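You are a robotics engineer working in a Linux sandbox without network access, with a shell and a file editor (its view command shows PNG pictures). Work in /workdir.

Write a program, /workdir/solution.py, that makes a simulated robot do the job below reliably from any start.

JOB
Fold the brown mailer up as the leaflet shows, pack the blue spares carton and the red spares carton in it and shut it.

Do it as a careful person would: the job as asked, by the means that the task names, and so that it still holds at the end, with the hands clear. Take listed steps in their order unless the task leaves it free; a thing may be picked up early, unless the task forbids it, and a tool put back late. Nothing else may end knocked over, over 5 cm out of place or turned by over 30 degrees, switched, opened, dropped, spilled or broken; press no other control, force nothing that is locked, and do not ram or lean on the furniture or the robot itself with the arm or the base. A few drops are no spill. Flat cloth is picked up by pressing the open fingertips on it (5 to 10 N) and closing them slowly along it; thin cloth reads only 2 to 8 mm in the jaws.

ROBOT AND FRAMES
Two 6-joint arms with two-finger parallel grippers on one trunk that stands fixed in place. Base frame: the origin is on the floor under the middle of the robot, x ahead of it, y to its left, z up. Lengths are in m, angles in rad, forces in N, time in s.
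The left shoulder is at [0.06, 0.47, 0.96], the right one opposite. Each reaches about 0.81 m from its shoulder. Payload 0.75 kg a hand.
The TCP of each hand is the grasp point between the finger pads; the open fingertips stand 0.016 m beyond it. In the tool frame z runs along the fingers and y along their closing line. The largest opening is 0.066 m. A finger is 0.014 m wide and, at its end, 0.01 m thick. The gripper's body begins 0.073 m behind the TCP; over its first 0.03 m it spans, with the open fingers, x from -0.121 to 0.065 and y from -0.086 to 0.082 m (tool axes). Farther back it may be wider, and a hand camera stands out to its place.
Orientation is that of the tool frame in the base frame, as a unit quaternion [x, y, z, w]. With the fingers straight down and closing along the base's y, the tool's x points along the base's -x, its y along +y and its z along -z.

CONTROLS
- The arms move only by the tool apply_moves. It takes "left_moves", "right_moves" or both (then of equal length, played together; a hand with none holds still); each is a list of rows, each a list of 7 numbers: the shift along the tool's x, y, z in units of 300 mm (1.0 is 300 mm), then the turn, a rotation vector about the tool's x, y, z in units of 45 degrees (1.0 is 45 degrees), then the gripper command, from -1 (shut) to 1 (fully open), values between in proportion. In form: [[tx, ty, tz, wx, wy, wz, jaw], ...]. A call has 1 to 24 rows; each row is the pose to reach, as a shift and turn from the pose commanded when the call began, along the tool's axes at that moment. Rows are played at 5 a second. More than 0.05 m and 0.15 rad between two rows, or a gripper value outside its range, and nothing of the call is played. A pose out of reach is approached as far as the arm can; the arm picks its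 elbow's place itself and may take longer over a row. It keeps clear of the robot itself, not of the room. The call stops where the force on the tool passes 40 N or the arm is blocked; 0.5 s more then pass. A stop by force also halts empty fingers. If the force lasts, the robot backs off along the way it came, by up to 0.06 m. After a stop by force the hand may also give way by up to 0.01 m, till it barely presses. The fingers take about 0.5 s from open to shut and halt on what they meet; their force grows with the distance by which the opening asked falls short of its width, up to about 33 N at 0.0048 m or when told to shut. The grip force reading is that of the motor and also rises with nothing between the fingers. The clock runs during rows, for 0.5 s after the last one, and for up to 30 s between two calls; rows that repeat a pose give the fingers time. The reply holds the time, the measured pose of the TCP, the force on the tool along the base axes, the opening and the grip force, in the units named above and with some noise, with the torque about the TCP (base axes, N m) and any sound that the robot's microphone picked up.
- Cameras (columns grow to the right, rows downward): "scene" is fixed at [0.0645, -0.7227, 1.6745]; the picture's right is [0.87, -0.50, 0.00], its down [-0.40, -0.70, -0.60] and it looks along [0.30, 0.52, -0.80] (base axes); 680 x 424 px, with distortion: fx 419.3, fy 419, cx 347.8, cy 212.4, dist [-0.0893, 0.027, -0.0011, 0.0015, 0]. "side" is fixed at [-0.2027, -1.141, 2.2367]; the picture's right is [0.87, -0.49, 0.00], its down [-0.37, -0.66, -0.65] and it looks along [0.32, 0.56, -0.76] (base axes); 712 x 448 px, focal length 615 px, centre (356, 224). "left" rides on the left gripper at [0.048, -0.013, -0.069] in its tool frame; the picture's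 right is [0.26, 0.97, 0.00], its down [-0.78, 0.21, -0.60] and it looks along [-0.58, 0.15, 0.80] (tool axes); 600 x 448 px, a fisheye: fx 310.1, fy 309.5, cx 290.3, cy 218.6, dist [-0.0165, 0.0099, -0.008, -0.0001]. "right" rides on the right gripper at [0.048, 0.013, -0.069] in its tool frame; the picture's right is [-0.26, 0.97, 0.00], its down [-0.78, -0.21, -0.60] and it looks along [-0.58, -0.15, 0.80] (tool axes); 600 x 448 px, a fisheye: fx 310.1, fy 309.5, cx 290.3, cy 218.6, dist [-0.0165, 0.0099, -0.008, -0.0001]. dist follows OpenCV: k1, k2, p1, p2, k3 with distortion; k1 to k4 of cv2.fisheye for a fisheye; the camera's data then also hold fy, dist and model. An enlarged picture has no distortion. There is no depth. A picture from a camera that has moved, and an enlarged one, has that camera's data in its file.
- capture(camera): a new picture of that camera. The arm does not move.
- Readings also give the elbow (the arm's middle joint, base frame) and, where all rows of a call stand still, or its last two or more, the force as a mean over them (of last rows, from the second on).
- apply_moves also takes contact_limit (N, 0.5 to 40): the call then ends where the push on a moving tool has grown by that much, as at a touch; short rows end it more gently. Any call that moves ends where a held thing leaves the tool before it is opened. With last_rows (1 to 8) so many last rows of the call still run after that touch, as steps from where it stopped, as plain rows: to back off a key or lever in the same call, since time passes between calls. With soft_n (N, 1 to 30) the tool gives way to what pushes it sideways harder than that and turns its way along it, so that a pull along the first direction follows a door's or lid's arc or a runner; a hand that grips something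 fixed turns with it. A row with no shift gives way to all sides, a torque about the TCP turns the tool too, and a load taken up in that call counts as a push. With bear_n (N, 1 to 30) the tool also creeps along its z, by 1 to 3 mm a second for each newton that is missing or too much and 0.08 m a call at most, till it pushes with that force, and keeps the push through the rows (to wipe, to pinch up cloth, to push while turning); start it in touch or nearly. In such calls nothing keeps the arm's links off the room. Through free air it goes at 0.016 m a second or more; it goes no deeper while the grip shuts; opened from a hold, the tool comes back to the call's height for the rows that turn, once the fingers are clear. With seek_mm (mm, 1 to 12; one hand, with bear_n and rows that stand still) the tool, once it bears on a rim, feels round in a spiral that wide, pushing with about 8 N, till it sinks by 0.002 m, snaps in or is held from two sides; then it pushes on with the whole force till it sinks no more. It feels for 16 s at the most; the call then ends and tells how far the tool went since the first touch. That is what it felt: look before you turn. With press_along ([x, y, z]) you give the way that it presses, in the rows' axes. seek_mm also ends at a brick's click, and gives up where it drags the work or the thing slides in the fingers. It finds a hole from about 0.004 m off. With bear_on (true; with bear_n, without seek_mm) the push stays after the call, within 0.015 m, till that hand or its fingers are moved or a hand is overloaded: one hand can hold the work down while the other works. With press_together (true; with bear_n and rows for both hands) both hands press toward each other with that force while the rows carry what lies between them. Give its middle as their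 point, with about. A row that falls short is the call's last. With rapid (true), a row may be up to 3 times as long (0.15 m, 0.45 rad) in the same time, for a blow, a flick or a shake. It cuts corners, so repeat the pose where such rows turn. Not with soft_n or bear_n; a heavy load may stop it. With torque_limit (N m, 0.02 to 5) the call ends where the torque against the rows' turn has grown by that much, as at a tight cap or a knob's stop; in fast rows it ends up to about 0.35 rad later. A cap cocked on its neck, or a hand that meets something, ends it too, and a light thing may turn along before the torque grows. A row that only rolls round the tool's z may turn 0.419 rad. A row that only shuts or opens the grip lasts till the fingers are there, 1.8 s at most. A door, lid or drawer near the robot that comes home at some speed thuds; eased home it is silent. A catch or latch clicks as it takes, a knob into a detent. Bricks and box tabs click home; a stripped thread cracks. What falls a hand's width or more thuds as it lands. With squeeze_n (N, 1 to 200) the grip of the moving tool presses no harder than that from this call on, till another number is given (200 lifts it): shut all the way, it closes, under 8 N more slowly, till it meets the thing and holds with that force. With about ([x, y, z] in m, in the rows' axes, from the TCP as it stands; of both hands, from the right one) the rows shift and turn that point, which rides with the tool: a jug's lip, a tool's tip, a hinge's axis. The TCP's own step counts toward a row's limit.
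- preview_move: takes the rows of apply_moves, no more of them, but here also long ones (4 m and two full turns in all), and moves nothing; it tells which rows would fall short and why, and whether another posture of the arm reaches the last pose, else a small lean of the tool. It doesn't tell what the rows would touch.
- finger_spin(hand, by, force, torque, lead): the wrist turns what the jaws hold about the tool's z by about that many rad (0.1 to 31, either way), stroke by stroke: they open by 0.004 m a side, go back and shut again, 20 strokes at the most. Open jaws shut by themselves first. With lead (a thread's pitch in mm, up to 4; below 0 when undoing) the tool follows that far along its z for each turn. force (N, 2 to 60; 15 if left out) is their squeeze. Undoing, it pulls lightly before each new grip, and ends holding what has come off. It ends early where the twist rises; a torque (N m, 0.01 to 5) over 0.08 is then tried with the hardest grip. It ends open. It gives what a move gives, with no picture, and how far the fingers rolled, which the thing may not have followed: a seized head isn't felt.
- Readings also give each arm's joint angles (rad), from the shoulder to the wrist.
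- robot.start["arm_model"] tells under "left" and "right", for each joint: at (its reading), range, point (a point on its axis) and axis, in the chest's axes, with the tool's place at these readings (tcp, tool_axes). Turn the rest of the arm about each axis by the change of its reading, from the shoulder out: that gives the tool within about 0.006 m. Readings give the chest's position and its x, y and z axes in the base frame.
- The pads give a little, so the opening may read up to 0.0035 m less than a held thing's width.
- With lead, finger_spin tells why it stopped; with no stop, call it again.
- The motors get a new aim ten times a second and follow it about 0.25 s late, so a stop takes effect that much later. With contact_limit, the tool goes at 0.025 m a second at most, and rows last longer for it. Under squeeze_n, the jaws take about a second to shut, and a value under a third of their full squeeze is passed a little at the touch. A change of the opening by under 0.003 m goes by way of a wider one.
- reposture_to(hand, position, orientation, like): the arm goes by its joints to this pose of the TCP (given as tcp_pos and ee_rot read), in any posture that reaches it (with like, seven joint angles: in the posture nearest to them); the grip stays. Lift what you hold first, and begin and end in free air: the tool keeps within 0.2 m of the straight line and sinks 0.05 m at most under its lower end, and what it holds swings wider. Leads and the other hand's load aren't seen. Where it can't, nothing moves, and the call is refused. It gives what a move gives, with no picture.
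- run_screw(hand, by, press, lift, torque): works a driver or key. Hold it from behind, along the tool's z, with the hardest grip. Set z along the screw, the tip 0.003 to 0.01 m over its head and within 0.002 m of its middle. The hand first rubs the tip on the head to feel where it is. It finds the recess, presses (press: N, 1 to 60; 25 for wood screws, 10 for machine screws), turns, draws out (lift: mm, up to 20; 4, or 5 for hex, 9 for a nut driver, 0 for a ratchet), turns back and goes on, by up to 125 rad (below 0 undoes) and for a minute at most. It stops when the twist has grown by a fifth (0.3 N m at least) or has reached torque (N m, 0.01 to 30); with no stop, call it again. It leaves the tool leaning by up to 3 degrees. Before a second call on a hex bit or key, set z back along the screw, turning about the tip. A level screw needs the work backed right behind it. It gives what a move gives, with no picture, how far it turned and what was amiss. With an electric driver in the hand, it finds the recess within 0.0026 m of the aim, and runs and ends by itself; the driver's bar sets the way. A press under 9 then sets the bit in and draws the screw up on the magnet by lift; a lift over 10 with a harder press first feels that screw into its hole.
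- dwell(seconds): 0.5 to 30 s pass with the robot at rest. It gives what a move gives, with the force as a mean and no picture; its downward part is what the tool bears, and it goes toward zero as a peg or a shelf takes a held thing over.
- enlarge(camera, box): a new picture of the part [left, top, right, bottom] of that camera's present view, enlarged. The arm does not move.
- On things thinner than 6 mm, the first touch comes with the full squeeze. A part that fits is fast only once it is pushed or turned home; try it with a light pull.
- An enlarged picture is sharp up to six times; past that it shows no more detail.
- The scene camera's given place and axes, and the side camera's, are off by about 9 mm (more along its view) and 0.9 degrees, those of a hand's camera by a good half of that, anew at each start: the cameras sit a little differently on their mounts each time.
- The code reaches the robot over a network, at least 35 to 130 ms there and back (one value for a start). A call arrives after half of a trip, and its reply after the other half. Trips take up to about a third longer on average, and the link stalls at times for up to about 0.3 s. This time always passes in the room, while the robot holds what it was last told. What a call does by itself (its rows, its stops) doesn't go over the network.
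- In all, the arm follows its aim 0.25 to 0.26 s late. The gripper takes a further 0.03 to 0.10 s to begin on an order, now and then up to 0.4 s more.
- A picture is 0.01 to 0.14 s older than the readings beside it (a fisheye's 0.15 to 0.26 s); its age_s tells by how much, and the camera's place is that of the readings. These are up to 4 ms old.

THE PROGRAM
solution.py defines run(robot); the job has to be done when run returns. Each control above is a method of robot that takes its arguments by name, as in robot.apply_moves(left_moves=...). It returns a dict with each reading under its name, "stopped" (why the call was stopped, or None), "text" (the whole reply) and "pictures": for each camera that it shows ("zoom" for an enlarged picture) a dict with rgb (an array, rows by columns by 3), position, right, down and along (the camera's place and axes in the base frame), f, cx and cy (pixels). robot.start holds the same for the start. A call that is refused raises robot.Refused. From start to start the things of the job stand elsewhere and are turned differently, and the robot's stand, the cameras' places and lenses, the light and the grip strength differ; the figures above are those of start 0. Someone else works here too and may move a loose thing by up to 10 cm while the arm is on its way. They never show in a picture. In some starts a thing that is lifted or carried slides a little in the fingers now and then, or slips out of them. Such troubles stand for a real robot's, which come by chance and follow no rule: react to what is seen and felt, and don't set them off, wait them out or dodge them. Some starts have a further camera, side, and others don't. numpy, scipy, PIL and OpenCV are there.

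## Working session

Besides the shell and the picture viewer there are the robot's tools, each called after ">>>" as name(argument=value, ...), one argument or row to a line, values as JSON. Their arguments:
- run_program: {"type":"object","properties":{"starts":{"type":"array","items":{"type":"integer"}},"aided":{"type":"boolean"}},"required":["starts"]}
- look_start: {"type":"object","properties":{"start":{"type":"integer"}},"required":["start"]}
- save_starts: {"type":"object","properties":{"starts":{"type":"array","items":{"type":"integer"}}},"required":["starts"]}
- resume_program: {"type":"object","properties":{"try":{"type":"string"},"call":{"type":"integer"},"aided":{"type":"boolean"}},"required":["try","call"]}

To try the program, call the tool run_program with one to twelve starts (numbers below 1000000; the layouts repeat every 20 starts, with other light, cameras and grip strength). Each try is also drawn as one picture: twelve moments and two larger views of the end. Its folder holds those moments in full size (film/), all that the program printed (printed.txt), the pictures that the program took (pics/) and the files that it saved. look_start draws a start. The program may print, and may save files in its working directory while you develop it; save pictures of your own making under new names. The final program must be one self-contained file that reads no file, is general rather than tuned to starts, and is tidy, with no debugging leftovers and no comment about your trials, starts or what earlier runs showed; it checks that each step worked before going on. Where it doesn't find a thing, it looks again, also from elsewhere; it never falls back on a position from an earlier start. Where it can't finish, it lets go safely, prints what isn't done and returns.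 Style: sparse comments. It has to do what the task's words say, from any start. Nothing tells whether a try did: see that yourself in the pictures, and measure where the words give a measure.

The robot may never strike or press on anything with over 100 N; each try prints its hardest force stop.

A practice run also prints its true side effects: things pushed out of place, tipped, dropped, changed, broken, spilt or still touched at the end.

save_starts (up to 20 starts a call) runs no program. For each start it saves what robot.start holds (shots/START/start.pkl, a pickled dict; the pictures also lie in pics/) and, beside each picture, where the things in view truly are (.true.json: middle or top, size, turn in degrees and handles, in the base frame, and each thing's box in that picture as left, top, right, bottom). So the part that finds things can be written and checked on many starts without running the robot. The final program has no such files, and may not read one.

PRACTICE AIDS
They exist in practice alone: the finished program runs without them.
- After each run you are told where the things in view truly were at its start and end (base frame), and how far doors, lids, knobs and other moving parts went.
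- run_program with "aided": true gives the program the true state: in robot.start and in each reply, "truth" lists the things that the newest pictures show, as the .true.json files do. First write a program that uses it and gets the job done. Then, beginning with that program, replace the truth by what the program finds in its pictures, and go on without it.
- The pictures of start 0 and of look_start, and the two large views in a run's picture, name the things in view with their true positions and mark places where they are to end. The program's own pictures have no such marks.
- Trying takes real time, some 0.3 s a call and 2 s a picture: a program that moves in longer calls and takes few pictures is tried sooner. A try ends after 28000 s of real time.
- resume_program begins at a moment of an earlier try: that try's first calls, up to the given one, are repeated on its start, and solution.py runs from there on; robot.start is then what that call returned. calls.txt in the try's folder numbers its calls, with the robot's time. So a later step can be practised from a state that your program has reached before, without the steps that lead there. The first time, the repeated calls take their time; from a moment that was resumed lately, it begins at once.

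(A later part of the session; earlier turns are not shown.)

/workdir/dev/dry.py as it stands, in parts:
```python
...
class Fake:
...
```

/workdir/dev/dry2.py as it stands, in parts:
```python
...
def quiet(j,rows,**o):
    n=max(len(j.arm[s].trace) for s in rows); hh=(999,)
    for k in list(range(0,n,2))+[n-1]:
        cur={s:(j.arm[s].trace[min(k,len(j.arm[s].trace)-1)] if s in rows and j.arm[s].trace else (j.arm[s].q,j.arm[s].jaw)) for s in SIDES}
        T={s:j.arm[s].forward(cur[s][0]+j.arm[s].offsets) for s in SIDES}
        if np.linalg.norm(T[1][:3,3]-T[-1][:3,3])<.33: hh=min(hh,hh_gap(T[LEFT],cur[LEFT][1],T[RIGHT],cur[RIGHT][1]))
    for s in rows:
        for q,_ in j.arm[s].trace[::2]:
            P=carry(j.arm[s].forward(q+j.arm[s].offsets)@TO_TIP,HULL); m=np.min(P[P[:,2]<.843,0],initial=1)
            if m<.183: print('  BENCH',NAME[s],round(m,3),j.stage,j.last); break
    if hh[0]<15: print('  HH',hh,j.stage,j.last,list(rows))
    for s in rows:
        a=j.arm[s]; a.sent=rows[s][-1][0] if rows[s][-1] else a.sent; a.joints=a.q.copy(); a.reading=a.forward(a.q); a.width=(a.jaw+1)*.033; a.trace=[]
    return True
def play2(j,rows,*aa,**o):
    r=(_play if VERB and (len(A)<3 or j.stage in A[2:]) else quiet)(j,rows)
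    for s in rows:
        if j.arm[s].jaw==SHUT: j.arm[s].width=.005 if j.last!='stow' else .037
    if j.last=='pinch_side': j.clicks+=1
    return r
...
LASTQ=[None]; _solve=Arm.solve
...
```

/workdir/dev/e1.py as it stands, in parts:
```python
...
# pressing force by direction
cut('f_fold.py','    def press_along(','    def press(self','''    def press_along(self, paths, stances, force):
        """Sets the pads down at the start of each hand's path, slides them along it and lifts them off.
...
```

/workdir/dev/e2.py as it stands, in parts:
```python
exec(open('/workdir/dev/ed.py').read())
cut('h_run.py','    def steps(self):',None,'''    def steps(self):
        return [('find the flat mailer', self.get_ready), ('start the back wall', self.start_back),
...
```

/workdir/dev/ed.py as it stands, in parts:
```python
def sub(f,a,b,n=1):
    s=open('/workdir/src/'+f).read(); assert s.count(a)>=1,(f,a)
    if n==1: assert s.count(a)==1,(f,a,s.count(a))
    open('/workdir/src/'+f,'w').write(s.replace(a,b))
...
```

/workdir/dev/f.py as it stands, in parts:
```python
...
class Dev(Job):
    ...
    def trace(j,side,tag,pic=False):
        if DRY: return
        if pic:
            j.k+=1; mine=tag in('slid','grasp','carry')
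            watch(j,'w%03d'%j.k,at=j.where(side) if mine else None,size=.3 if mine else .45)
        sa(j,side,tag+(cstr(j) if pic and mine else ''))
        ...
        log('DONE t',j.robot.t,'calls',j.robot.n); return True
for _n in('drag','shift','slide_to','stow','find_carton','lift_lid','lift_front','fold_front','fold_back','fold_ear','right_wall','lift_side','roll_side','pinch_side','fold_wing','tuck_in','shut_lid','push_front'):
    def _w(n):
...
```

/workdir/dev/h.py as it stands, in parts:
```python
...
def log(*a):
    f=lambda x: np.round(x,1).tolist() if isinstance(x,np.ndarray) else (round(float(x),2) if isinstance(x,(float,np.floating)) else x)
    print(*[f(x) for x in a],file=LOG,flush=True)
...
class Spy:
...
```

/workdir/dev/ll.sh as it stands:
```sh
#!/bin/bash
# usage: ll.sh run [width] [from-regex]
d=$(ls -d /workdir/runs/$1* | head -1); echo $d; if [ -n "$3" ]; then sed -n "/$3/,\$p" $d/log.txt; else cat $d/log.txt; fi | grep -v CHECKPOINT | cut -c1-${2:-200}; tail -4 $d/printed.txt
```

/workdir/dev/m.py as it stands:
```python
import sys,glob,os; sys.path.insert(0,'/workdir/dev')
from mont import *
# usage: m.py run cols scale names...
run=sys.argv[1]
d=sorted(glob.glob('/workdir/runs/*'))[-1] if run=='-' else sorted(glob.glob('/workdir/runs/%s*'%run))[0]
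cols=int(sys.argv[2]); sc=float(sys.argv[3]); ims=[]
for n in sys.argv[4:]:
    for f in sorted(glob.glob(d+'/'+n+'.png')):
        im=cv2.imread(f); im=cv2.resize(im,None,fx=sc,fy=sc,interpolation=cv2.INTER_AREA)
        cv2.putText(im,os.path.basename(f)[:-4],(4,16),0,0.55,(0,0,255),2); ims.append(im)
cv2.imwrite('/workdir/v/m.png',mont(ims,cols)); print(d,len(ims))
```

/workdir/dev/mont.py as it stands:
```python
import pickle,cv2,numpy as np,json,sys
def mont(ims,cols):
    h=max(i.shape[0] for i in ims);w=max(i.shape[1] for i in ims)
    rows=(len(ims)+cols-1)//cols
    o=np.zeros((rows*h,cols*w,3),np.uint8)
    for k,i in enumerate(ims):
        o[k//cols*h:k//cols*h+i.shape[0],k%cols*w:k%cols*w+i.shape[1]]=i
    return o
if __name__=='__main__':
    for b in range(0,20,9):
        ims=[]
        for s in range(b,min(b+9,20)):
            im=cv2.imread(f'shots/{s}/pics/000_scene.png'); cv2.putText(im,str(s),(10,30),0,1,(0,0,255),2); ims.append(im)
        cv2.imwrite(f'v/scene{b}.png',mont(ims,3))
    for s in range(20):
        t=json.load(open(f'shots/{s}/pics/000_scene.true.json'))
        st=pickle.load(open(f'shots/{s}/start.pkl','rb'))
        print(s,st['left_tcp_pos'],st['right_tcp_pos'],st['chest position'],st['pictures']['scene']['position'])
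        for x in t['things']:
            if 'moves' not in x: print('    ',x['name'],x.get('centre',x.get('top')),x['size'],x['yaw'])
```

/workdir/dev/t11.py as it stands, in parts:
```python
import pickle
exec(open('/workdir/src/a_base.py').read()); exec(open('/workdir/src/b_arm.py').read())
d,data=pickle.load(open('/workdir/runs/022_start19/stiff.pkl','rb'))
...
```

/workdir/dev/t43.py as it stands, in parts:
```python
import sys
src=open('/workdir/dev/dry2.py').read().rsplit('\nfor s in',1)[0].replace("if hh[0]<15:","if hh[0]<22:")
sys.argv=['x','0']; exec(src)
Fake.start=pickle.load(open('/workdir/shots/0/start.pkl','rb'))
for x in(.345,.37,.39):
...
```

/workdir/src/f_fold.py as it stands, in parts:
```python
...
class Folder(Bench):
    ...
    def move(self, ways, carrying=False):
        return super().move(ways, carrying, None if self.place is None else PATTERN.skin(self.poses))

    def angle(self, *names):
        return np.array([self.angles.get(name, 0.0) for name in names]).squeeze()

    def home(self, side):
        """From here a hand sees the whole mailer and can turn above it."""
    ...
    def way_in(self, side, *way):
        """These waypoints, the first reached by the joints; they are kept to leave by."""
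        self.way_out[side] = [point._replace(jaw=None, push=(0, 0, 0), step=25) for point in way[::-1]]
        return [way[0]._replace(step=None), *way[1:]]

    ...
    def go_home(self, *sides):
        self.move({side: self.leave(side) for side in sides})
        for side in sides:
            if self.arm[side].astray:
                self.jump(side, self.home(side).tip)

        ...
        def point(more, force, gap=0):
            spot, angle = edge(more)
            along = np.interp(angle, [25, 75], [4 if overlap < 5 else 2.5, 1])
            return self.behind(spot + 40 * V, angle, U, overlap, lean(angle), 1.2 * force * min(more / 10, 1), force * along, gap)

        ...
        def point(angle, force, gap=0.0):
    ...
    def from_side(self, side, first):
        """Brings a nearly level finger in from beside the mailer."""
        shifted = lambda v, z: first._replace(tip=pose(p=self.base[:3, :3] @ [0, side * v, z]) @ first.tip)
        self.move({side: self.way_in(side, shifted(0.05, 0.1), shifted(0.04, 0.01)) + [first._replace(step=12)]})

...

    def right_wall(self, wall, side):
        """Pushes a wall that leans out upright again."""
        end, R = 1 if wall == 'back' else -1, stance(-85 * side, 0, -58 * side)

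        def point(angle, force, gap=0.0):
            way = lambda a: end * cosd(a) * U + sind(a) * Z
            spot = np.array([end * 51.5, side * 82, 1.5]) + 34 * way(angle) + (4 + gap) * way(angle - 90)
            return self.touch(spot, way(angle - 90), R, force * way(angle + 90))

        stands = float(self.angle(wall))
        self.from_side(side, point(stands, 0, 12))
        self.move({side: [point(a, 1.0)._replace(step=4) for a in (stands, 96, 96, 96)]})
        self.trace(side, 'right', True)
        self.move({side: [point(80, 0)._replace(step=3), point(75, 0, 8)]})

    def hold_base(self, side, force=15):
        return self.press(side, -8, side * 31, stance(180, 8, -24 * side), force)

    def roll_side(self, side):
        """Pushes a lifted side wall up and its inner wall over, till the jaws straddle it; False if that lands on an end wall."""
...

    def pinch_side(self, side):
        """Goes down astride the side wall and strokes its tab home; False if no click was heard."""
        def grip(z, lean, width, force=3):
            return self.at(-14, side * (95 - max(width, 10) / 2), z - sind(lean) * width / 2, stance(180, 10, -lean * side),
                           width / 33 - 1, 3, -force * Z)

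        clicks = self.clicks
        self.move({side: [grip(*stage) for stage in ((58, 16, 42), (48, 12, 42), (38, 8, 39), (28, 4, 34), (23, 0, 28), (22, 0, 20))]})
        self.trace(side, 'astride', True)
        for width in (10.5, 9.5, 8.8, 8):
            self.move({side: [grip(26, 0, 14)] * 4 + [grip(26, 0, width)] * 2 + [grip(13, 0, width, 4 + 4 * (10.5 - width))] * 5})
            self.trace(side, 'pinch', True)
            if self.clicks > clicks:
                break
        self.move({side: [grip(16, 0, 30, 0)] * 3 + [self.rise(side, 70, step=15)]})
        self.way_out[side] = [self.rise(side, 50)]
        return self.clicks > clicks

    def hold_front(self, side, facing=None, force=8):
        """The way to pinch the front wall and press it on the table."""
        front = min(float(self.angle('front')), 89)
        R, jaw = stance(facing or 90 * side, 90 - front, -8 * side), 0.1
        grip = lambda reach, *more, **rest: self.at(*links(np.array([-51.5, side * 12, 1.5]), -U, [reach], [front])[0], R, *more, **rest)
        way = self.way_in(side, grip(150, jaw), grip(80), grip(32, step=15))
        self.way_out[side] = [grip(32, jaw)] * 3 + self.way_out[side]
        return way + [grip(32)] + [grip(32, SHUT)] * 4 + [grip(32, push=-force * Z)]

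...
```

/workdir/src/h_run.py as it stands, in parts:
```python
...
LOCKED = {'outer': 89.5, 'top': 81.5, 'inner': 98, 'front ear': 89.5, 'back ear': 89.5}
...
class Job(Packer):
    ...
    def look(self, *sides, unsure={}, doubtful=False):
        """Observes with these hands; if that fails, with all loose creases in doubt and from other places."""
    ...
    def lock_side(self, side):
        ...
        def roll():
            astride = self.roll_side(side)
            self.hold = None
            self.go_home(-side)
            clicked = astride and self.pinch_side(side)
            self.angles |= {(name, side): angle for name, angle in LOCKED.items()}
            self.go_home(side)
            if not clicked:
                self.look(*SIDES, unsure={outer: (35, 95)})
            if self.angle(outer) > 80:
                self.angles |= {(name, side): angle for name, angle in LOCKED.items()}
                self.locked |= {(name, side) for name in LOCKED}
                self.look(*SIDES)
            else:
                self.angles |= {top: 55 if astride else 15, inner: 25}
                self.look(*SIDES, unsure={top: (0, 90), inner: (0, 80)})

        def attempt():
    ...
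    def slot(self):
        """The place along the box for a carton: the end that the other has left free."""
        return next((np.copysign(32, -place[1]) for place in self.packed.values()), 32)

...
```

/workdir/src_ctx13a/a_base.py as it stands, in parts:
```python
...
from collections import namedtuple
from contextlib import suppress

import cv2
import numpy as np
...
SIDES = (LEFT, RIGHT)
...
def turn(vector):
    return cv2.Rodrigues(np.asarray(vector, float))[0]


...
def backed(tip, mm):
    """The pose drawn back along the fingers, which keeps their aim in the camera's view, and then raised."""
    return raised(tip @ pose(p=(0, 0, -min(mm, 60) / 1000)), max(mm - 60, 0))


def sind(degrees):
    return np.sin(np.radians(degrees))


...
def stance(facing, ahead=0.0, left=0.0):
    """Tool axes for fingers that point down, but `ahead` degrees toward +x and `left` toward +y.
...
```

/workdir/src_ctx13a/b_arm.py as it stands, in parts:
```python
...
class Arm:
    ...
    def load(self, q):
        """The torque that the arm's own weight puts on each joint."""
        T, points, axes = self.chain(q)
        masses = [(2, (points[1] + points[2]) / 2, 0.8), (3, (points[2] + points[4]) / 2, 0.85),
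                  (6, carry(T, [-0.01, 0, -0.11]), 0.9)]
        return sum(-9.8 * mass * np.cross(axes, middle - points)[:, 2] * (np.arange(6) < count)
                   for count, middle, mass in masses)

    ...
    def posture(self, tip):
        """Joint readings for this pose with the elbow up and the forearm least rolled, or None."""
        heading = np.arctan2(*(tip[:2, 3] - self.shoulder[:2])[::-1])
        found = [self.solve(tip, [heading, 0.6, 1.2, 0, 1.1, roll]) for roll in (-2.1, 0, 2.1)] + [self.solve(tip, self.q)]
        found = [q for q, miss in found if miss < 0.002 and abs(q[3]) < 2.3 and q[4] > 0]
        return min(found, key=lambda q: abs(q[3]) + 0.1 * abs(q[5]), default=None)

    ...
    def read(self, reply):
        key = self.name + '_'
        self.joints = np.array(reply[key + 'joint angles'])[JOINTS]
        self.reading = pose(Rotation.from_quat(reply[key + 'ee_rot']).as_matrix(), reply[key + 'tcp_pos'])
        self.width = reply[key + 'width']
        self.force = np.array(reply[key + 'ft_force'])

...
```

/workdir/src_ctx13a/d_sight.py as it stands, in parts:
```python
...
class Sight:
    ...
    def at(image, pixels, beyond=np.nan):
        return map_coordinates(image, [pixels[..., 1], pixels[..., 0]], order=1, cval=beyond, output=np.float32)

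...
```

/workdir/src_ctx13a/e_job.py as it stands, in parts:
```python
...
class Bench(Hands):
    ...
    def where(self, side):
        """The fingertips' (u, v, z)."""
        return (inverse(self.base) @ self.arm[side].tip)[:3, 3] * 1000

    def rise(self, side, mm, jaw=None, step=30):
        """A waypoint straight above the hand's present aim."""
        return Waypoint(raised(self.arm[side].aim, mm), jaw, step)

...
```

```bash
cd /workdir; for s in 627 632 634 638 639; do dev/ll.sh 076_start$s 170 '== square_front' | grep -v "^/"; done; dev/ll.sh 076_start637 215 '== square_ends' | grep -v detour | head -70
```

```text
== square_front
## o103 416 OK 0.63 at [367, 74, 0] moved [0, -2, 0]  err 4 -3 -1 B=89 F=88(82) Lid=86(91) T=75(88) lW=105(100) rW=101
 > push_front -1
   w104 square r [-60.9, -28.7, 45.5] e [2.2, -3.1, -0.1] w 0.1 g 25.5 F=89 Lid=91 T=88 lBE=90 lFE=89 lI=98 lO=90 lTp=82 lW=100 rFE=90 rTp=80 rW=103  | box err 5 -3 -1.2 
## o105 428 OK 0.77 at [369, 75, 0] moved [3, 1, 0]  err 3 -4 -1 B=92 Lid=82 T=90 lW=105(100) rW=102
DONE t 999.2 calls 428
== square_front
## o102 409 OK 0.73 at [363, 54, 364] moved [0, 0, 0]  err -1 1 -0 B=90 Lid=84(91) T=78(88) lW=103 rW=101
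 > push_front -1
   w103 square r [-61.8, -28.7, 44.5] e [1.3, -3.2, -1.1] w 0.1 g 24.0 F=89 Lid=91 T=88 lBE=90 lFE=89 lI=93 lO=90 lTp=86 lW=100 rFE=89 rTp=86 rW=103  | box err -1 1 -0.3 
## o104 421 OK 0.72 at [366, 54, 364] moved [3, -1, 0]  err -4 1 -0 B=93 Lid=80 T=91 lW=103(99) rW=102
DONE t 993.2 calls 421
== square_front
## o129 471 OK 0.79 at [373, 70, 1] moved [1, -1, 0]  err 4 4 0 B=90 Lid=86(91) T=82(88) lW=106(100) rW=101
 > push_front -1
   w130 square r [-61.3, -27.7, 45.3] e [1.8, -2.2, -0.2] w 0.0 g 21.7 B=91 F=89 Lid=91 T=88 lBE=90 lFE=90 lI=99 lO=90 lTp=80 lW=100 rFE=89 rW=103  | box err 4 4 0.3 tilt
## o131 483 OK 0.81 at [375, 69, 1] moved [2, -1, 0]  err 2 5 0 B=94 Lid=80 T=91 lW=107(100) rW=102
DONE t 1123.3 calls 483
== square_front
## o104 424 OK 0.64 at [370, 66, -2] moved [0, -2, 1]  err 4 3 -2 B=87(91) F=88(82) Lid=87(91) T=76(88) lW=103 rW=101
 > push_front -1
   w105 square r [-59.4, -28.2, 44.9] e [3.6, -2.6, -0.7] w 0.0 g 25.0 F=89 Lid=91 T=88 lBE=90 lFE=90 lI=100 lO=90 lTp=80 lW=100 rFE=90 rTp=78 rW=103  | box err 4 3 -1.6 
## o106 436 OK 0.71 at [374, 68, -3] moved [4, 2, 0]  err 0 1 -1 B=93 Lid=81 T=91 lW=103 rW=102
DONE t 1016.6 calls 436
== square_front
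## o101 409 OK 0.75 at [363, 72, 6] moved [0, -1, 0]  err -3 3 0 B=90 Lid=84(91) T=83(88) lW=104(100) rW=101
 > push_front -1
   w102 square r [-61.5, -29.1, 44.1] e [1.5, -3.6, -1.5] w 0.0 g 24.3 B=91 F=89 Lid=91 T=88 lBE=90 lFE=89 lI=96 lO=90 lTp=83 lW=100 rFE=89 rW=103  | box err -3 3 0.1 til
## o103 421 OK 0.73 at [365, 73, 6] moved [2, 1, 0]  err -5 2 0 B=93 Lid=81 T=92 lW=105(100) rW=102
DONE t 971.8 calls 421
/workdir/runs/076_start637
== square_ends
 > right_wall back -1
   w068 right r [63.2, -79.9, 38.8] e [1.8, -0.4, -0.9] w 0.0 g 23.4 B=89 lBE=95 lFE=98 lO=2 rBE=94 rFE=100  | box err -0 -6 -1.0 tilt 2
## o069 241 OK 0.81 at [376, 58, 1] moved [0, 0, 0]  err -0 -5 -1 B=88 F=72 Lid=10 lBE=99(94) lFE=97 rBE=94 rFE=100
 > right_wall front -1
   w070 right r [-60.5, -84.6, 34.3] e [0.4, -3.0, -2.2] w 0.0 g 25.2 F=93 lBE=94 lFE=98 lO=2 rBE=94 rFE=100  | box err -0 -5 -0.9 tilt 2
## o071 249 OK 0.84 at [378, 58, 1] moved [1, 0, 0]  err -1 -5 -0 B=88 F=88 Lid=9 lBE=99(94) lFE=96 rBE=94 rFE=101
== lock_right
## o072 254 OK 0.85 at [377, 57, 1] moved [0, 0, 0]  err 1 -4 -0 B=88 F=88 Lid=9 lBE=97 lFE=98 rBE=94 rFE=101
## o073 258 OK 0.82 at [378, 57, 1] moved [1, -1, 0]  err -0 -5 -0 B=88 F=88 Lid=9 lBE=96 lFE=98 rBE=94 rFE=100
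 > lift_side -1
   w073 touch r [-21.6, -223.7, 1.8] e [0.4, -0.8, 1.3] w 0.2 g 25.9 B=88 F=88 Lid=9 lBE=94 lFE=98 rFE=100  | box err -0 -5 -0.2 tilt 0
   w074 stroke r [-22.9, -165.5, 101.5] e [-0.9, -0.4, 0.2] w 0.2 g 25.8 B=88 F=88 Lid=9 lBE=94 lFE=98 rFE=100 rI=13 rO=44 rTp=14  | box err -0 -5 -0.2 tilt 0
## o075 266 OK 0.81 at [378, 57, 1] moved [0, 0, 0]  err -0 -5 -0 B=88 F=88 Lid=10 lBE=95 lFE=98 rBE=94 rFE=101 rO=19 rTp=3
 > roll_side -1
   w076 outer up r [-12.4, -106.2, 85.0] e [-2.9, -0.7, -1.8] w 41.4 g 0.1 B=78 F=88 lBE=94 lFE=98 rBE=94 rFE=100 rI=10 rO=91 rTp=15 rW=3  | box err 5 -2 2.8 tilt 0
   w077 over r [-9.0, -75.3, 58.5] e [-0.9, -1.4, -2.0] w 41.8 g 0.0 B=79 F=88 lBE=94 lFE=98 rBE=97 rFE=102 rI=17 rO=91 rTp=74 rW=3  | box err 5 -2 2.8 tilt 0
 > pinch_side -1
   w078 astride r [-14.3, -85.0, 21.3] e [-0.3, 0.0, -0.7] w 23.3 g 0.9 B=80 F=88 Lid=8 lBE=94 lFE=97 rBE=91 rFE=92 rI=93 rO=89 rTp=69 rW=3  | box err 5 -6 1.8 tilt 0
   w079 pinch r [-13.8, -92.8, 9.3] e [0.2, -3.1, -3.7] w 10.5 g 1.2 B=81 F=88 Lid=8 lBE=94 lFE=97 rBE=90 rFE=90 rI=112 rO=90 rTp=67 rW=3  | box err 8 -8 -0.2 tilt 0
   TEXT 279 stopped in row 19 (right hand): the held thing left the tool; the commanded pose is now the measured one
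   w080 pinch r [-15.7, -93.7, 5.5] e [-1.7, -3.7, -7.5] w 9.6 g 2.3 B=81 F=86 Lid=8 lBE=94 lFE=97 rBE=90 rFE=90 rI=111 rO=90 rTp=68 rW=3  | box err 9 -10 -0.2 tilt 0
   TEXT 284 stopped in row 12 (right hand): the held thing left the tool; the commanded pose is now the measured one
   w081 pinch r [-15.9, -95.5, 5.5] e [-1.9, -5.5, -7.5] w 8.7 g 33.2 B=81 F=84 Lid=8 lBE=94 lFE=97 rBE=90 rFE=90 rI=112 rO=90 rTp=68 rW=3  | box err 11 -11 -0.2 tilt 0
   w082 pinch r [-17.2, -94.5, 5.7] e [-3.2, -4.5, -7.3] w 8.8 g 18.1 B=81 F=84 Lid=8 lBE=94 lFE=97 rBE=90 rFE=90 rI=111 rO=90 rTp=69 rW=3  | box err 10 -10 -0.2 tilt 0
## o083 297 OK 0.54 at [386, 29, 8] moved [7, -27, 6]  err 0 -4 -1 B=80 F=82 Lid=16(9) T=10(0) lBE=94 lFE=95 rBE=88 rFE=86 rI=96(66) rO=53 rTp=72(42)
## o084 300 OK 0.63 at [386, 30, 8] moved [0, 0, 0]  err 0 -5 -1 B=80 F=82 Lid=10 T=26(0) lBE=94 lFE=96 rBE=85 rFE=83(87) rI=20(66) rO=52 rTp=79(42)
   c085 blue True  [591.0, -145.0, 333.0] true (array([ 590., -146.,  748.]), -28.0, 0)
   c086 red True  [670.0, -177.0, 35.0] true (array([ 666., -180.,  748.]), 34.0, 0)
 > shift [370.0, 60.0, 0.0]
## o087 310 OK 0.66 at [369, 60, 0] moved [-1, 0, 0]  err 1 -4 -0 B=81 F=82 Lid=9 T=24 lBE=94 lFE=97 rBE=82(87) rFE=79(87) rI=18(66) rO=52 rTp=76(42)
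## o088 314 OK 0.67 at [371, 61, 0] moved [2, 1, 0]  err -1 -6 0 B=82 F=82 Lid=7 lBE=95 lFE=97 rBE=82(87) rFE=78(87) rI=19(66) rO=50 rTp=77
 > roll_side -1
   w089 outer up r [-5.3, -77.9, 48.8] e [3.6, -0.4, 10.5] w 42.4 g 3.8 B=88 F=92 Lid=9 lBE=94 lFE=97 rBE=94 rFE=143 rI=83 rO=86 rTp=31 rW=3  | box err -1 -6 0.0 tilt 0
   TEXT 318 stopped in row 2 (right hand): the held thing left the tool; the commanded pose is now the measured one
   w090 over r [-7.5, -77.8, 55.8] e [0.5, -3.8, -4.8] w 41.8 g 0.9 B=88 F=88 Lid=9 lBE=94 lFE=97 rBE=94 rFE=100 rI=66 rO=87 rTp=39 rW=3  | box err -0 -6 0.0 tilt 0
 > pinch_side -1
   w091 astride r [-11.1, -61.9, 54.5] e [2.9, 23.1, 32.5] w 34.8 g 33.3 B=92 F=88 Lid=9 lFE=97 rBE=123 rFE=100 rI=117 rO=83 rW=3  | box err -2 17 -1.0 tilt 0
   TEXT 328 stopped in row 15 (right hand): the force on the tool passed its limit at 40 N (the readings are from after the stop); the commanded pose is now the measured one
   w092 STOPPED a move was cut short l [-18.0, 199.9, 177.7] e [2.0, -0.1, 2.7] w 65.5 g 0.0 B=92 F=88 Lid=8 lFE=96 rBE=118 rFE=100 rI=108 rO=83 rTp=11 rW=3  | box err -3 9 0.0 tilt 0
## o093 342 OK 0.73 at [367, 86, 0] moved [-4, 25, 0]  err 2 -5 0 B=87 F=88 Lid=9 lBE=94 lFE=97 rBE=70 rFE=70 rI=17(69) rO=52 rTp=72(23)
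   c094 blue True  [590.0, -145.0, 334.0] true (array([ 590., -146.,  748.]), -28.0, 0)
   c095 red True  [671.0, -177.0, 37.0] true (array([ 666., -180.,  748.]), 34.0, 0)
 > shift [370.0, 60.0, 0.0]
## o096 350 OK 0.74 at [367, 61, 0] moved [-3, 1, 0]  err 1 -5 0 B=86 F=89 Lid=9 lBE=95 lFE=97 rBE=70(94) rFE=72(99) rI=17(69) rO=52 rTp=71(23)
## o097 354 OK 0.75 at [370, 61, 0] moved [2, 0, 0]  err -1 -6 0 B=86 F=88 Lid=8 lBE=95 lFE=97 rBE=70(94) rFE=71(99) rI=13 rO=51 rTp=65
 > roll_side -1
   w098 outer up r [-7.3, -77.6, 47.6] e [1.0, -3.3, -1.6] w 42.1 g 1.1 B=86 F=88 Lid=8 lBE=94 lFE=96 rBE=94 rFE=99 rI=84 rO=88 rTp=31 rW=4  | box err -1 -6 0.2 tilt 0
   w099 over r [-9.3, -78.8, 53.7] e [-1.2, -4.9, -6.9] w 41.9 g 1.0 B=86 F=88 Lid=8 lBE=94 lFE=96 rBE=94 rFE=99 rI=80 rO=86 rTp=29 rW=4  | box err -1 -6 0.2 tilt 0
 > pinch_side -1
   w100 astride r [-10.2, -62.2, 52.1] e [3.8, 22.8, 30.1] w 34.8 g 32.5 B=92 F=88 Lid=7 lFE=96 rBE=124 rFE=99 rI=122 rO=87 rTp=-4 rW=-7  | box err -1 12 -0.8 tilt 0
   w101 pinch r [-10.6, -70.9, 52.0] e [3.4, 18.9, 39.0] w 31.0 g 32.9 B=92 F=88 Lid=7 lFE=96 rBE=118 rFE=99 rI=126 rO=88 rTp=-6 rW=-8  | box err -2 4 -0.8 tilt 0
   TEXT 366 stopped in row 19 (right hand): the held thing left the tool; the commanded pose is now the measured one
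   w102 pinch r [-14.7, -93.4, 5.2] e [-0.7, -3.4, -7.8] w 9.8 g 2.1 B=90 F=88 Lid=8 lBE=93 lFE=96 rBE=90 rFE=90 rI=120 rO=90 rTp=60 rW=-2  | box err -3 -8 -0.8 tilt 0
   TEXT 371 stopped in row 13 (right hand): the held thing left the tool; the commanded pose is now the measured one
   TEXT 372 stopped (right hand): the held thing left the tool; the commanded pose is now the measured one
   TEXT 375 stopped in row 7 (right hand): the held thing left the tool; the commanded pose is now the measured one
   TEXT 376 stopped (right hand): the held thing left the tool; the commanded pose is now the measured one
   TEXT 377 stopped (right hand): the held thing left the tool; the commanded pose is now the measured one
   TEXT 378 stopped (right hand): the held thing left the tool; the commanded pose is now the measured one
   TEXT 379 stopped (right hand): the held thing left the tool; the commanded pose is now the measured one
   TEXT 381 stopped in row 1 (right hand): the held thing left the tool; the commanded pose is now the measured one
   w103 pinch r [-13.9, -94.3, 5.4] e [0.1, -4.3, -7.6] w 9.4 g 4.1 B=88 F=88 Lid=9 lBE=93 lFE=96 rBE=90 rFE=90 rI=119 rO=90 rTp=60  | box err 0 -10 -0.8 tilt 0
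   w104 pinch r [-17.1, -93.6, 5.3] e [-3.1, -3.6, -7.7] w 9.0 g 15.5 B=88 F=88 Lid=9 lBE=93 lFE=96 rBE=90 rFE=90 rI=120 rO=90 rTp=60  | box err -4 -9 -0.8 tilt 0
## o105 392 OK 0.67 at [354, 54, -5] moved [-16, -7, -5]  err 0 -3 -1 B=81 F=88 Lid=10 lBE=93 lFE=95 rBE=89 rFE=90 rI=96(77) rO=53 rTp=73(26)
## o106 395 OK 0.74 at [354, 55, -5] moved [0, 0, 0]  err 0 -4 -1 B=81 F=88 Lid=10 lBE=93 lFE=96 rBE=88 rFE=90 rI=32(77) rO=52 rTp=69(26)
   c107 blue True  [590.0, -144.0, 333.0] true (array([ 590., -146.,  748.]), -28.0, 0)
   c108 red True  [671.0, -176.0, 38.0] true (array([ 666., -180.,  748.]), 34.0, 0)
 > shift [370.0, 60.0, 0.0]
```

```bash
cd /workdir; python3 - <<'E'
import glob,re
g=lambda k,l:(re.search(r' %s=(-?\d+)'%k,l) or [0,'-'])[1]
for d in sorted(glob.glob('runs/07[046]_*')+glob.glob('runs/06[469]_*')):
    L=open(d+'/log.txt').read().split('\n'); o=[]; last=''
    for i,l in enumerate(L):
        if l.startswith('## o'): last=l
        if l.startswith(' > roll_side'):
            nxt=next((x for x in L[i:] if x.startswith('## o')),''); k=L.index(nxt,i)
            up=next((x for x in L[i:] if 'outer up' in x),''); s='r' if '-1' in l else 'l'
            n=sum(' pinch ' in x for x in L[i:k]); c=any('click' in x for x in L[i:k])
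            o.append('%s B%s+%s up:B%s W%s end:B%s p%d%s'%(s,g('B',last),g('Lid',last),g('B',up),g(s+'W',up),g('B',nxt),n,'' if c else ' NOCLICK'))
    print(d[5:].replace('_start',':'),'RW' if any('right_wall back' in l for l in L) else '  ',' | '.join(o[:3]))
E
```

```text
064:101 RW r B84+- up:B84 W- end:B84 p1 | l B84+- up:B84 W- end:B85 p2
064:102 RW r B85+4 up:B84 W- end:B84 p1 | l B83+6 up:B84 W- end:B84 p2
064:103 RW r B83+- up:B83 W- end:B82 p1 | l B82+- up:B82 W- end:B83 p1
064:104 RW r B84+5 up:B85 W- end:B85 p1 | l B84+6 up:B85 W- end:B85 p1
064:106 RW r B82+- up:B83 W- end:B82 p1 | l B81+- up:B82 W- end:B83 p2
064:108 RW r B84+3 up:B84 W- end:B84 p1 | l B83+- up:B84 W- end:B84 p1
064:111 RW r B82+- up:B82 W- end:B82 p3 | l B81+- up:B82 W- end:B83 p1
064:112 RW r B83+- up:B84 W- end:B83 p2 | l B82+- up:B84 W- end:B- p4 NOCLICK
064:114 RW r B83+- up:B83 W- end:B83 p1 | l B82+- up:B83 W- end:B83 p1
064:117 RW r B84+5 up:B84 W- end:B85 p2 | l B83+5 up:B84 W- end:B85 p2
066:205 RW r B84+- up:B- W- end:B83 p2 | l B82+- up:B- W- end:B84 p1
066:207 RW r B84+- up:B- W- end:B83 p2 | l B83+- up:B- W- end:B84 p2
066:208 RW r B84+7 up:B- W- end:B83 p2 | l B82+7 up:B- W- end:B83 p2
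066:212 RW r B85+3 up:B- W- end:B84 p2 | l B83+3 up:B- W- end:B84 p1
066:216 RW r B87+12 up:B- W- end:B81 p4 | l B81+12 up:B- W- end:B83 p2
066:217 RW r B86+9 up:B- W- end:B86 p1 | l B84+11 up:B- W- end:B85 p1
069:300 RW r B84+- up:B- W- end:B84 p1 | l B83+- up:B- W- end:B84 p1
069:301 RW r B85+- up:B- W- end:B84 p1 | l B83+- up:B- W- end:B84 p2
069:302 RW r B84+3 up:B- W- end:B83 p1 | l B82+5 up:B- W- end:B83 p2
069:303 RW r B82+- up:B- W- end:B83 p1 | l B83+- up:B- W- end:B83 p2
069:304 RW r B85+16 up:B- W- end:B84 p1 | l B83+17 up:B- W- end:B84 p1
069:306 RW r B84+- up:B- W- end:B84 p1 | l B83+- up:B- W- end:B84 p2
069:309 RW r B82+- up:B- W- end:B82 p1 | l B82+- up:B- W- end:B83 p2
069:310 RW r B85+- up:B- W- end:B84 p2 | l B84+- up:B- W- end:B84 p2
069:311 RW r B82+- up:B- W- end:B82 p3 | l B81+- up:B- W- end:B83 p2
069:313 RW r B83+- up:B- W- end:B83 p1 | l B83+- up:B- W- end:B83 p0 NOCLICK | l B82+3 up:B- W- end:B83 p1
069:314    
069:337    
070:405 RW r B83+11 up:B- W- end:B83 p1 | l B83+12 up:B- W- end:B84 p1
070:406 RW r B84+5 up:B- W- end:B84 p1 | l B83+6 up:B- W- end:B84 p1
070:407 RW r B84+- up:B- W- end:B83 p2 | l B82+3 up:B- W- end:B83 p1
070:408 RW r B83+- up:B- W- end:B82 p3 | l B82+- up:B- W- end:B83 p2
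070:412 RW r B84+- up:B- W- end:B84 p1 | l B83+- up:B- W- end:B84 p2
070:414 RW r B83+- up:B- W- end:B83 p1 | l B82+- up:B- W- end:B83 p1
070:415 RW r B84+- up:B- W- end:B83 p2 | l B83+- up:B- W- end:B83 p2
070:416 RW r B83+3 up:B- W- end:B83 p2 | l B82+3 up:B- W- end:B84 p1
070:417 RW r B84+- up:B- W- end:B84 p1 | l B82+- up:B- W- end:B84 p2
070:418 RW r B81+- up:B- W- end:B82 p4 | l B82+- up:B- W- end:B83 p1
070:419 RW r B83+3 up:B- W- end:B83 p2 | l B82+3 up:B- W- end:B83 p2
070:434    
074:505 RW r B83+- up:B83 W- end:B83 p1 | l B82+- up:B83 W- end:B83 p4
074:506 RW r B82+- up:B83 W- end:B83 p1 | l B81+- up:B83 W- end:B83 p2
074:507 RW r B82+- up:B82 W- end:B82 p3 | l B82+- up:B82 W- end:B83 p2
074:508 RW r B84+3 up:B84 W- end:B84 p0 NOCLICK | r B83+3 up:B84 W- end:B83 p1 | l B83+3 up:B84 W- end:B84 p1
074:512 RW r B84+- up:B85 W- end:B85 p2 | l B83+- up:B84 W- end:B85 p1
074:514 RW r B83+- up:B83 W- end:B83 p1 | l B82+- up:B83 W- end:B83 p2
074:515 RW r B85+8 up:B85 W- end:B84 p1 | l B84+9 up:B84 W- end:B85 p1
074:516 RW r B86+5 up:B86 W- end:B85 p2 | l B84+5 up:B85 W- end:B85 p2
074:517 RW r B85+9 up:B86 W- end:B85 p2 | l B84+10 up:B85 W- end:B85 p2
074:518 RW r B81+- up:B82 W- end:B82 p2 | l B81+- up:B82 W- end:B83 p2
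074:519 RW r B85+10 up:B85 W- end:B84 p2 | l B83+13 up:B85 W- end:B85 p1
076:627 RW r B82+- up:B82 W- end:B82 p4 | l B81+- up:B82 W- end:B83 p2
076:632 RW r B86+3 up:B86 W- end:B85 p1 | l B85+3 up:B86 W- end:B86 p1
076:634 RW r B85+- up:B85 W- end:B85 p1 | l B83+4 up:B85 W- end:B85 p2
076:637 RW r B88+10 up:B78 W3 end:B80 p4 NOCLICK | r B82+7 up:B88 W3 end:B87 p0 NOCLICK | r B86+8 up:B86 W4 end:B81 p4 NOCLICK
076:638 RW r B82+- up:B82 W- end:B82 p3 | l B82+- up:B82 W- end:B82 p2
076:639 RW r B86+9 up:B87 W- end:B86 p1 | l B85+12 up:B86 W- end:B85 p1
```

```bash
cd /workdir; python3 dev/m.py 076_start637 3 0.75 'w075*' 'w076*' 'w077*' 'w079*' 'w083*' 'w089*'
```

```text
/workdir/runs/076_start637 6
```

View /workdir/v/m.png

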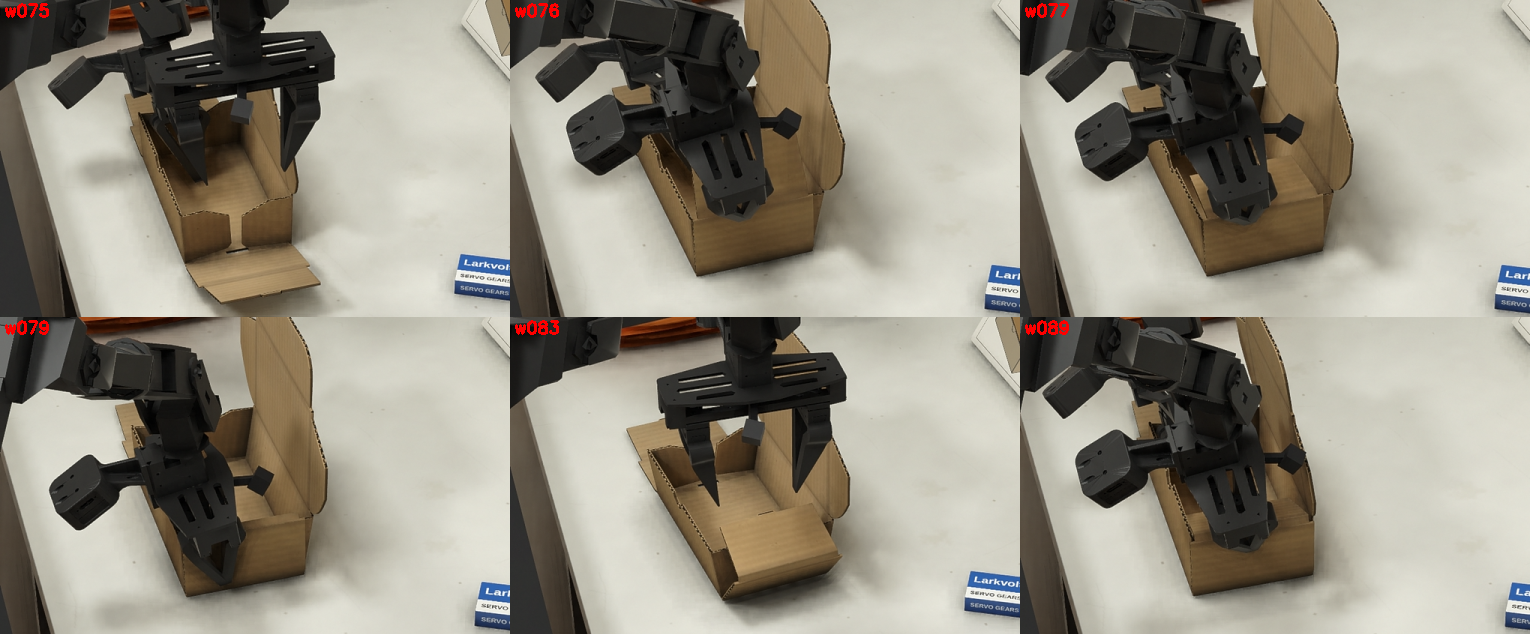

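```bash
cd /workdir
cp -r src src_ctx13b; python3 - <<'E'
exec(open('/workdir/dev/ed.py').read())
sub('f_fold.py','''    def right_wall(self, wall, side):
        """Pushes a wall that leans out upright again."""
''','''    def right_wall(self, wall, side, v=82):
        """Pushes a wall that leans out upright again, and props it till the hand leaves."""
''')
sub('f_fold.py',"np.array([end * 51.5, side * 82, 1.5]) + 34","np.array([end * 51.5, side * v, 1.5]) + 34")
sub('f_fold.py',"""        stands = float(self.angle(wall))
        self.from_side(side, point(stands, 0, 12))""","""        stands = min(float(self.angle(wall)), 76)
        self.from_side(side, point(stands, 0, 12))""")
sub('f_fold.py',"""        self.move({side: [point(80, 0)._replace(step=3), point(75, 0, 8)]})
""","""        self.way_out[side] = [point(80, 0)._replace(step=3), point(75, 0, 8), *self.way_out[side]]
""")
s=open('/workdir/src/f_fold.py').read()
a=s.index("    def pinch_side(self, side):"); b=s.index("    def hold_front(")
s=s[:a]+'''    def astride_side(self, side, z, lean, width, force=3, outer=90):
        """Jaws astride a side wall that stands at the angle `outer`, the inner fingertip z mm up along it."""
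        crease, R = np.array([0, side * 93.3, 1.5]), turn(side * U * np.radians(outer - 90))
        spot = np.array([-14, side * (95 - max(width, 10) / 2), z - sind(lean) * width / 2])
        return self.at(*(crease + R @ (spot - crease)), R @ stance(180, 10, -lean * side), width / 33 - 1, 3, -force * Z)

    def raise_side(self, side):
        """Stands up a side wall that has sprung back with its inner wall hooked inward; False if the jaws land on an end wall."""
        way = [self.astride_side(side, 52, np.interp(outer, [55, 90], [6, 14]), 42, 0, outer)
               for outer in np.r_[self.angle(('outer', side)) - 8:90:5, 90]]
        self.move({side: self.way_in(side, *(way[0]._replace(tip=backed(way[0].tip, mm), step=20) for mm in (120, 30))) + way + way[-1:]})
        self.trace(side, 'raised', True)
        self.way_out[side] = [self.rise(side, 80)]
        return self.where(side)[2] < 56

    def pinch_side(self, side):
        """Goes down astride the side wall and strokes its tab home; False if no click was heard."""
        def stroke(width):
            self.move({side: [grip(26, 0, 14)] * 4 + [grip(26, 0, width)] * 2 + [grip(13, 0, width, 4 + 4 * (10.5 - width))] * 5})
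            self.trace(side, 'pinch', True)
            return self.clicks > clicks

        grip, clicks = partial(self.astride_side, side), self.clicks
        self.move({side: [grip(*stage) for stage in ((58, 16, 42), (48, 12, 42), (38, 8, 39), (28, 4, 34), (23, 0, 28), (22, 0, 20))]})
        self.trace(side, 'astride', True)
        if not any(map(stroke, (10.5, 9.5))):
            # While the back wall leans out, its ear keeps the tab above the slot.
            self.move({side: [grip(13, 0, 14)] * 3 + [grip(3, 0, 14, 14)]})
            self.right_wall('back', -side, 76)
            self.trace(side, 'propped')
            any(map(stroke, (10.5, 9.5, 8.8, 8)))
            self.go_home(-side)
        self.move({side: [grip(16, 0, 30, 0)] * 3 + [self.rise(side, 70, step=15)]})
        self.way_out[side] = [self.rise(side, 50)]
        return self.clicks > clicks

'''+s[b:]
open('/workdir/src/f_fold.py','w').write(s)
sub('a_base.py',"from contextlib import suppress\n","from contextlib import suppress\nfrom functools import partial\n")
sub('h_run.py',"""            astride = self.roll_side(side)
            self.hold = None
""","""            astride = self.raise_side(side) if self.angle(top, inner).sum() > 75 else self.roll_side(side)
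            sprung = {top: 40, inner: 66} if astride else {top: 15, inner: 25}
            self.hold, self.angles = None, self.angles | sprung | {outer: 52}
""")
sub('h_run.py',"""                self.angles |= {top: 55 if astride else 15, inner: 25}
                self.look(*SIDES, unsure={top: (0, 90), inner: (0, 80)})
""","""                self.angles |= sprung
                self.look(*SIDES, unsure={top: (0, 90), inner: (0, 100)})
""")
E
sed -i "s/'shut_lid','push_front'):/'shut_lid','push_front','raise_side'):/" dev/f.py
cat > dev/t44.py <<'E'
import sys
src=open('/workdir/dev/dry2.py').read().rsplit('\nfor s in',1)[0].replace("if hh[0]<15:","if hh[0]<20:").replace("if j.last=='pinch_side': j.clicks+=1","pass")
sys.argv=['x','0']; exec(src)
Fake.start=pickle.load(open('/workdir/shots/0/start.pkl','rb'))
for x,y,yaw in((.37,.06,0),(.35,.04,-7),(.39,.08,7),(.35,.08,7),(.39,.04,-7)):
  for side in SIDES:
        J=j=Dev(Spy(Fake())); j.last=''; j.stage='%s'%((x,y,yaw,side),); j.place=np.array([x,y,np.radians(yaw)])
        j.angles={(n,s):a for n,a in LOCKED.items() for s in SIDES}|{'front':88,'back':84,'lid':5,('outer',side):52,('top',side):40,('inner',side):66}
        for s in SIDES: j.arm[s].q=j.arm[s].posture(j.home(s).tip); j.arm[s].aim=j.home(s).tip
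        try: j.move({-side:j.hold_base(-side)}); j.raise_side(side); j.go_home(-side); j.pinch_side(side); j.go_home(side)
        except Failed as e: print('FAILED',j.stage,j.last,e,LASTQ[0])
E
dev/mk.sh all; python3 dev/t44.py 2>&1 | awk '!s[$0]++' | head -30; grep CHECKPOINT runs/076_start637/log.txt
```

```text
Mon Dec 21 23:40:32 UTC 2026
FAILED (0.37, 0.06, 0, 1) raise_side a pose is out of reach of the left arm ('left', [0.356, 0.148, 0.792], [42, 21, 121, 42, 18, 173], np.float64(0.0026))
FAILED (0.37, 0.06, 0, -1) raise_side a pose is out of reach of the right arm ('right', [0.356, -0.037, 0.793], [51, 30, 106, 47, 16, 173], np.float64(0.0037))
FAILED (0.35, 0.04, -7, 1) raise_side a pose is out of reach of the left arm ('left', [0.347, 0.126, 0.791], [44, 22, 117, 36, 21, 173], np.float64(0.0029))
FAILED (0.35, 0.04, -7, -1) raise_side a pose is out of reach of the right arm ('right', [0.324, -0.059, 0.793], [54, 25, 117, 63, 8, 173], np.float64(0.0024))
FAILED (0.39, 0.08, 7, 1) raise_side a pose is out of reach of the left arm ('left', [0.365, 0.168, 0.792], [39, 19, 124, 48, 14, 173], np.float64(0.0022))
FAILED (0.39, 0.08, 7, -1) raise_side a pose is out of reach of the right arm ('right', [0.388, -0.018, 0.793], [47, 36, 95, 45, 25, 173], np.float64(0.0026))
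FAILED (0.35, 0.08, 7, 1) raise_side a pose is out of reach of the left arm ('left', [0.325, 0.168, 0.792], [45, 16, 131, 49, 11, 173], np.float64(0.0028))
FAILED (0.35, 0.08, 7, -1) raise_side a pose is out of reach of the right arm ('right', [0.348, -0.018, 0.793], [51, 33, 102, 48, 21, 173], np.float64(0.0025))
FAILED (0.39, 0.04, -7, 1) raise_side a pose is out of reach of the left arm ('left', [0.387, 0.126, 0.791], [40, 26, 110, 34, 26, 173], np.float64(0.0026))
FAILED (0.39, 0.04, -7, -1) raise_side a pose is out of reach of the right arm ('right', [0.364, -0.057, 0.793], [50, 28, 110, 53, 11, 173], np.float64(0.0035))
CHECKPOINT start_back call 27 t 43.8
CHECKPOINT raise_front call 122 t 256.5
CHECKPOINT raise_back call 161 t 355.4
CHECKPOINT turn_in_ears call 176 t 403.2
CHECKPOINT square_ends call 232 t 557.4
CHECKPOINT lock_right call 249 t 593.8
```

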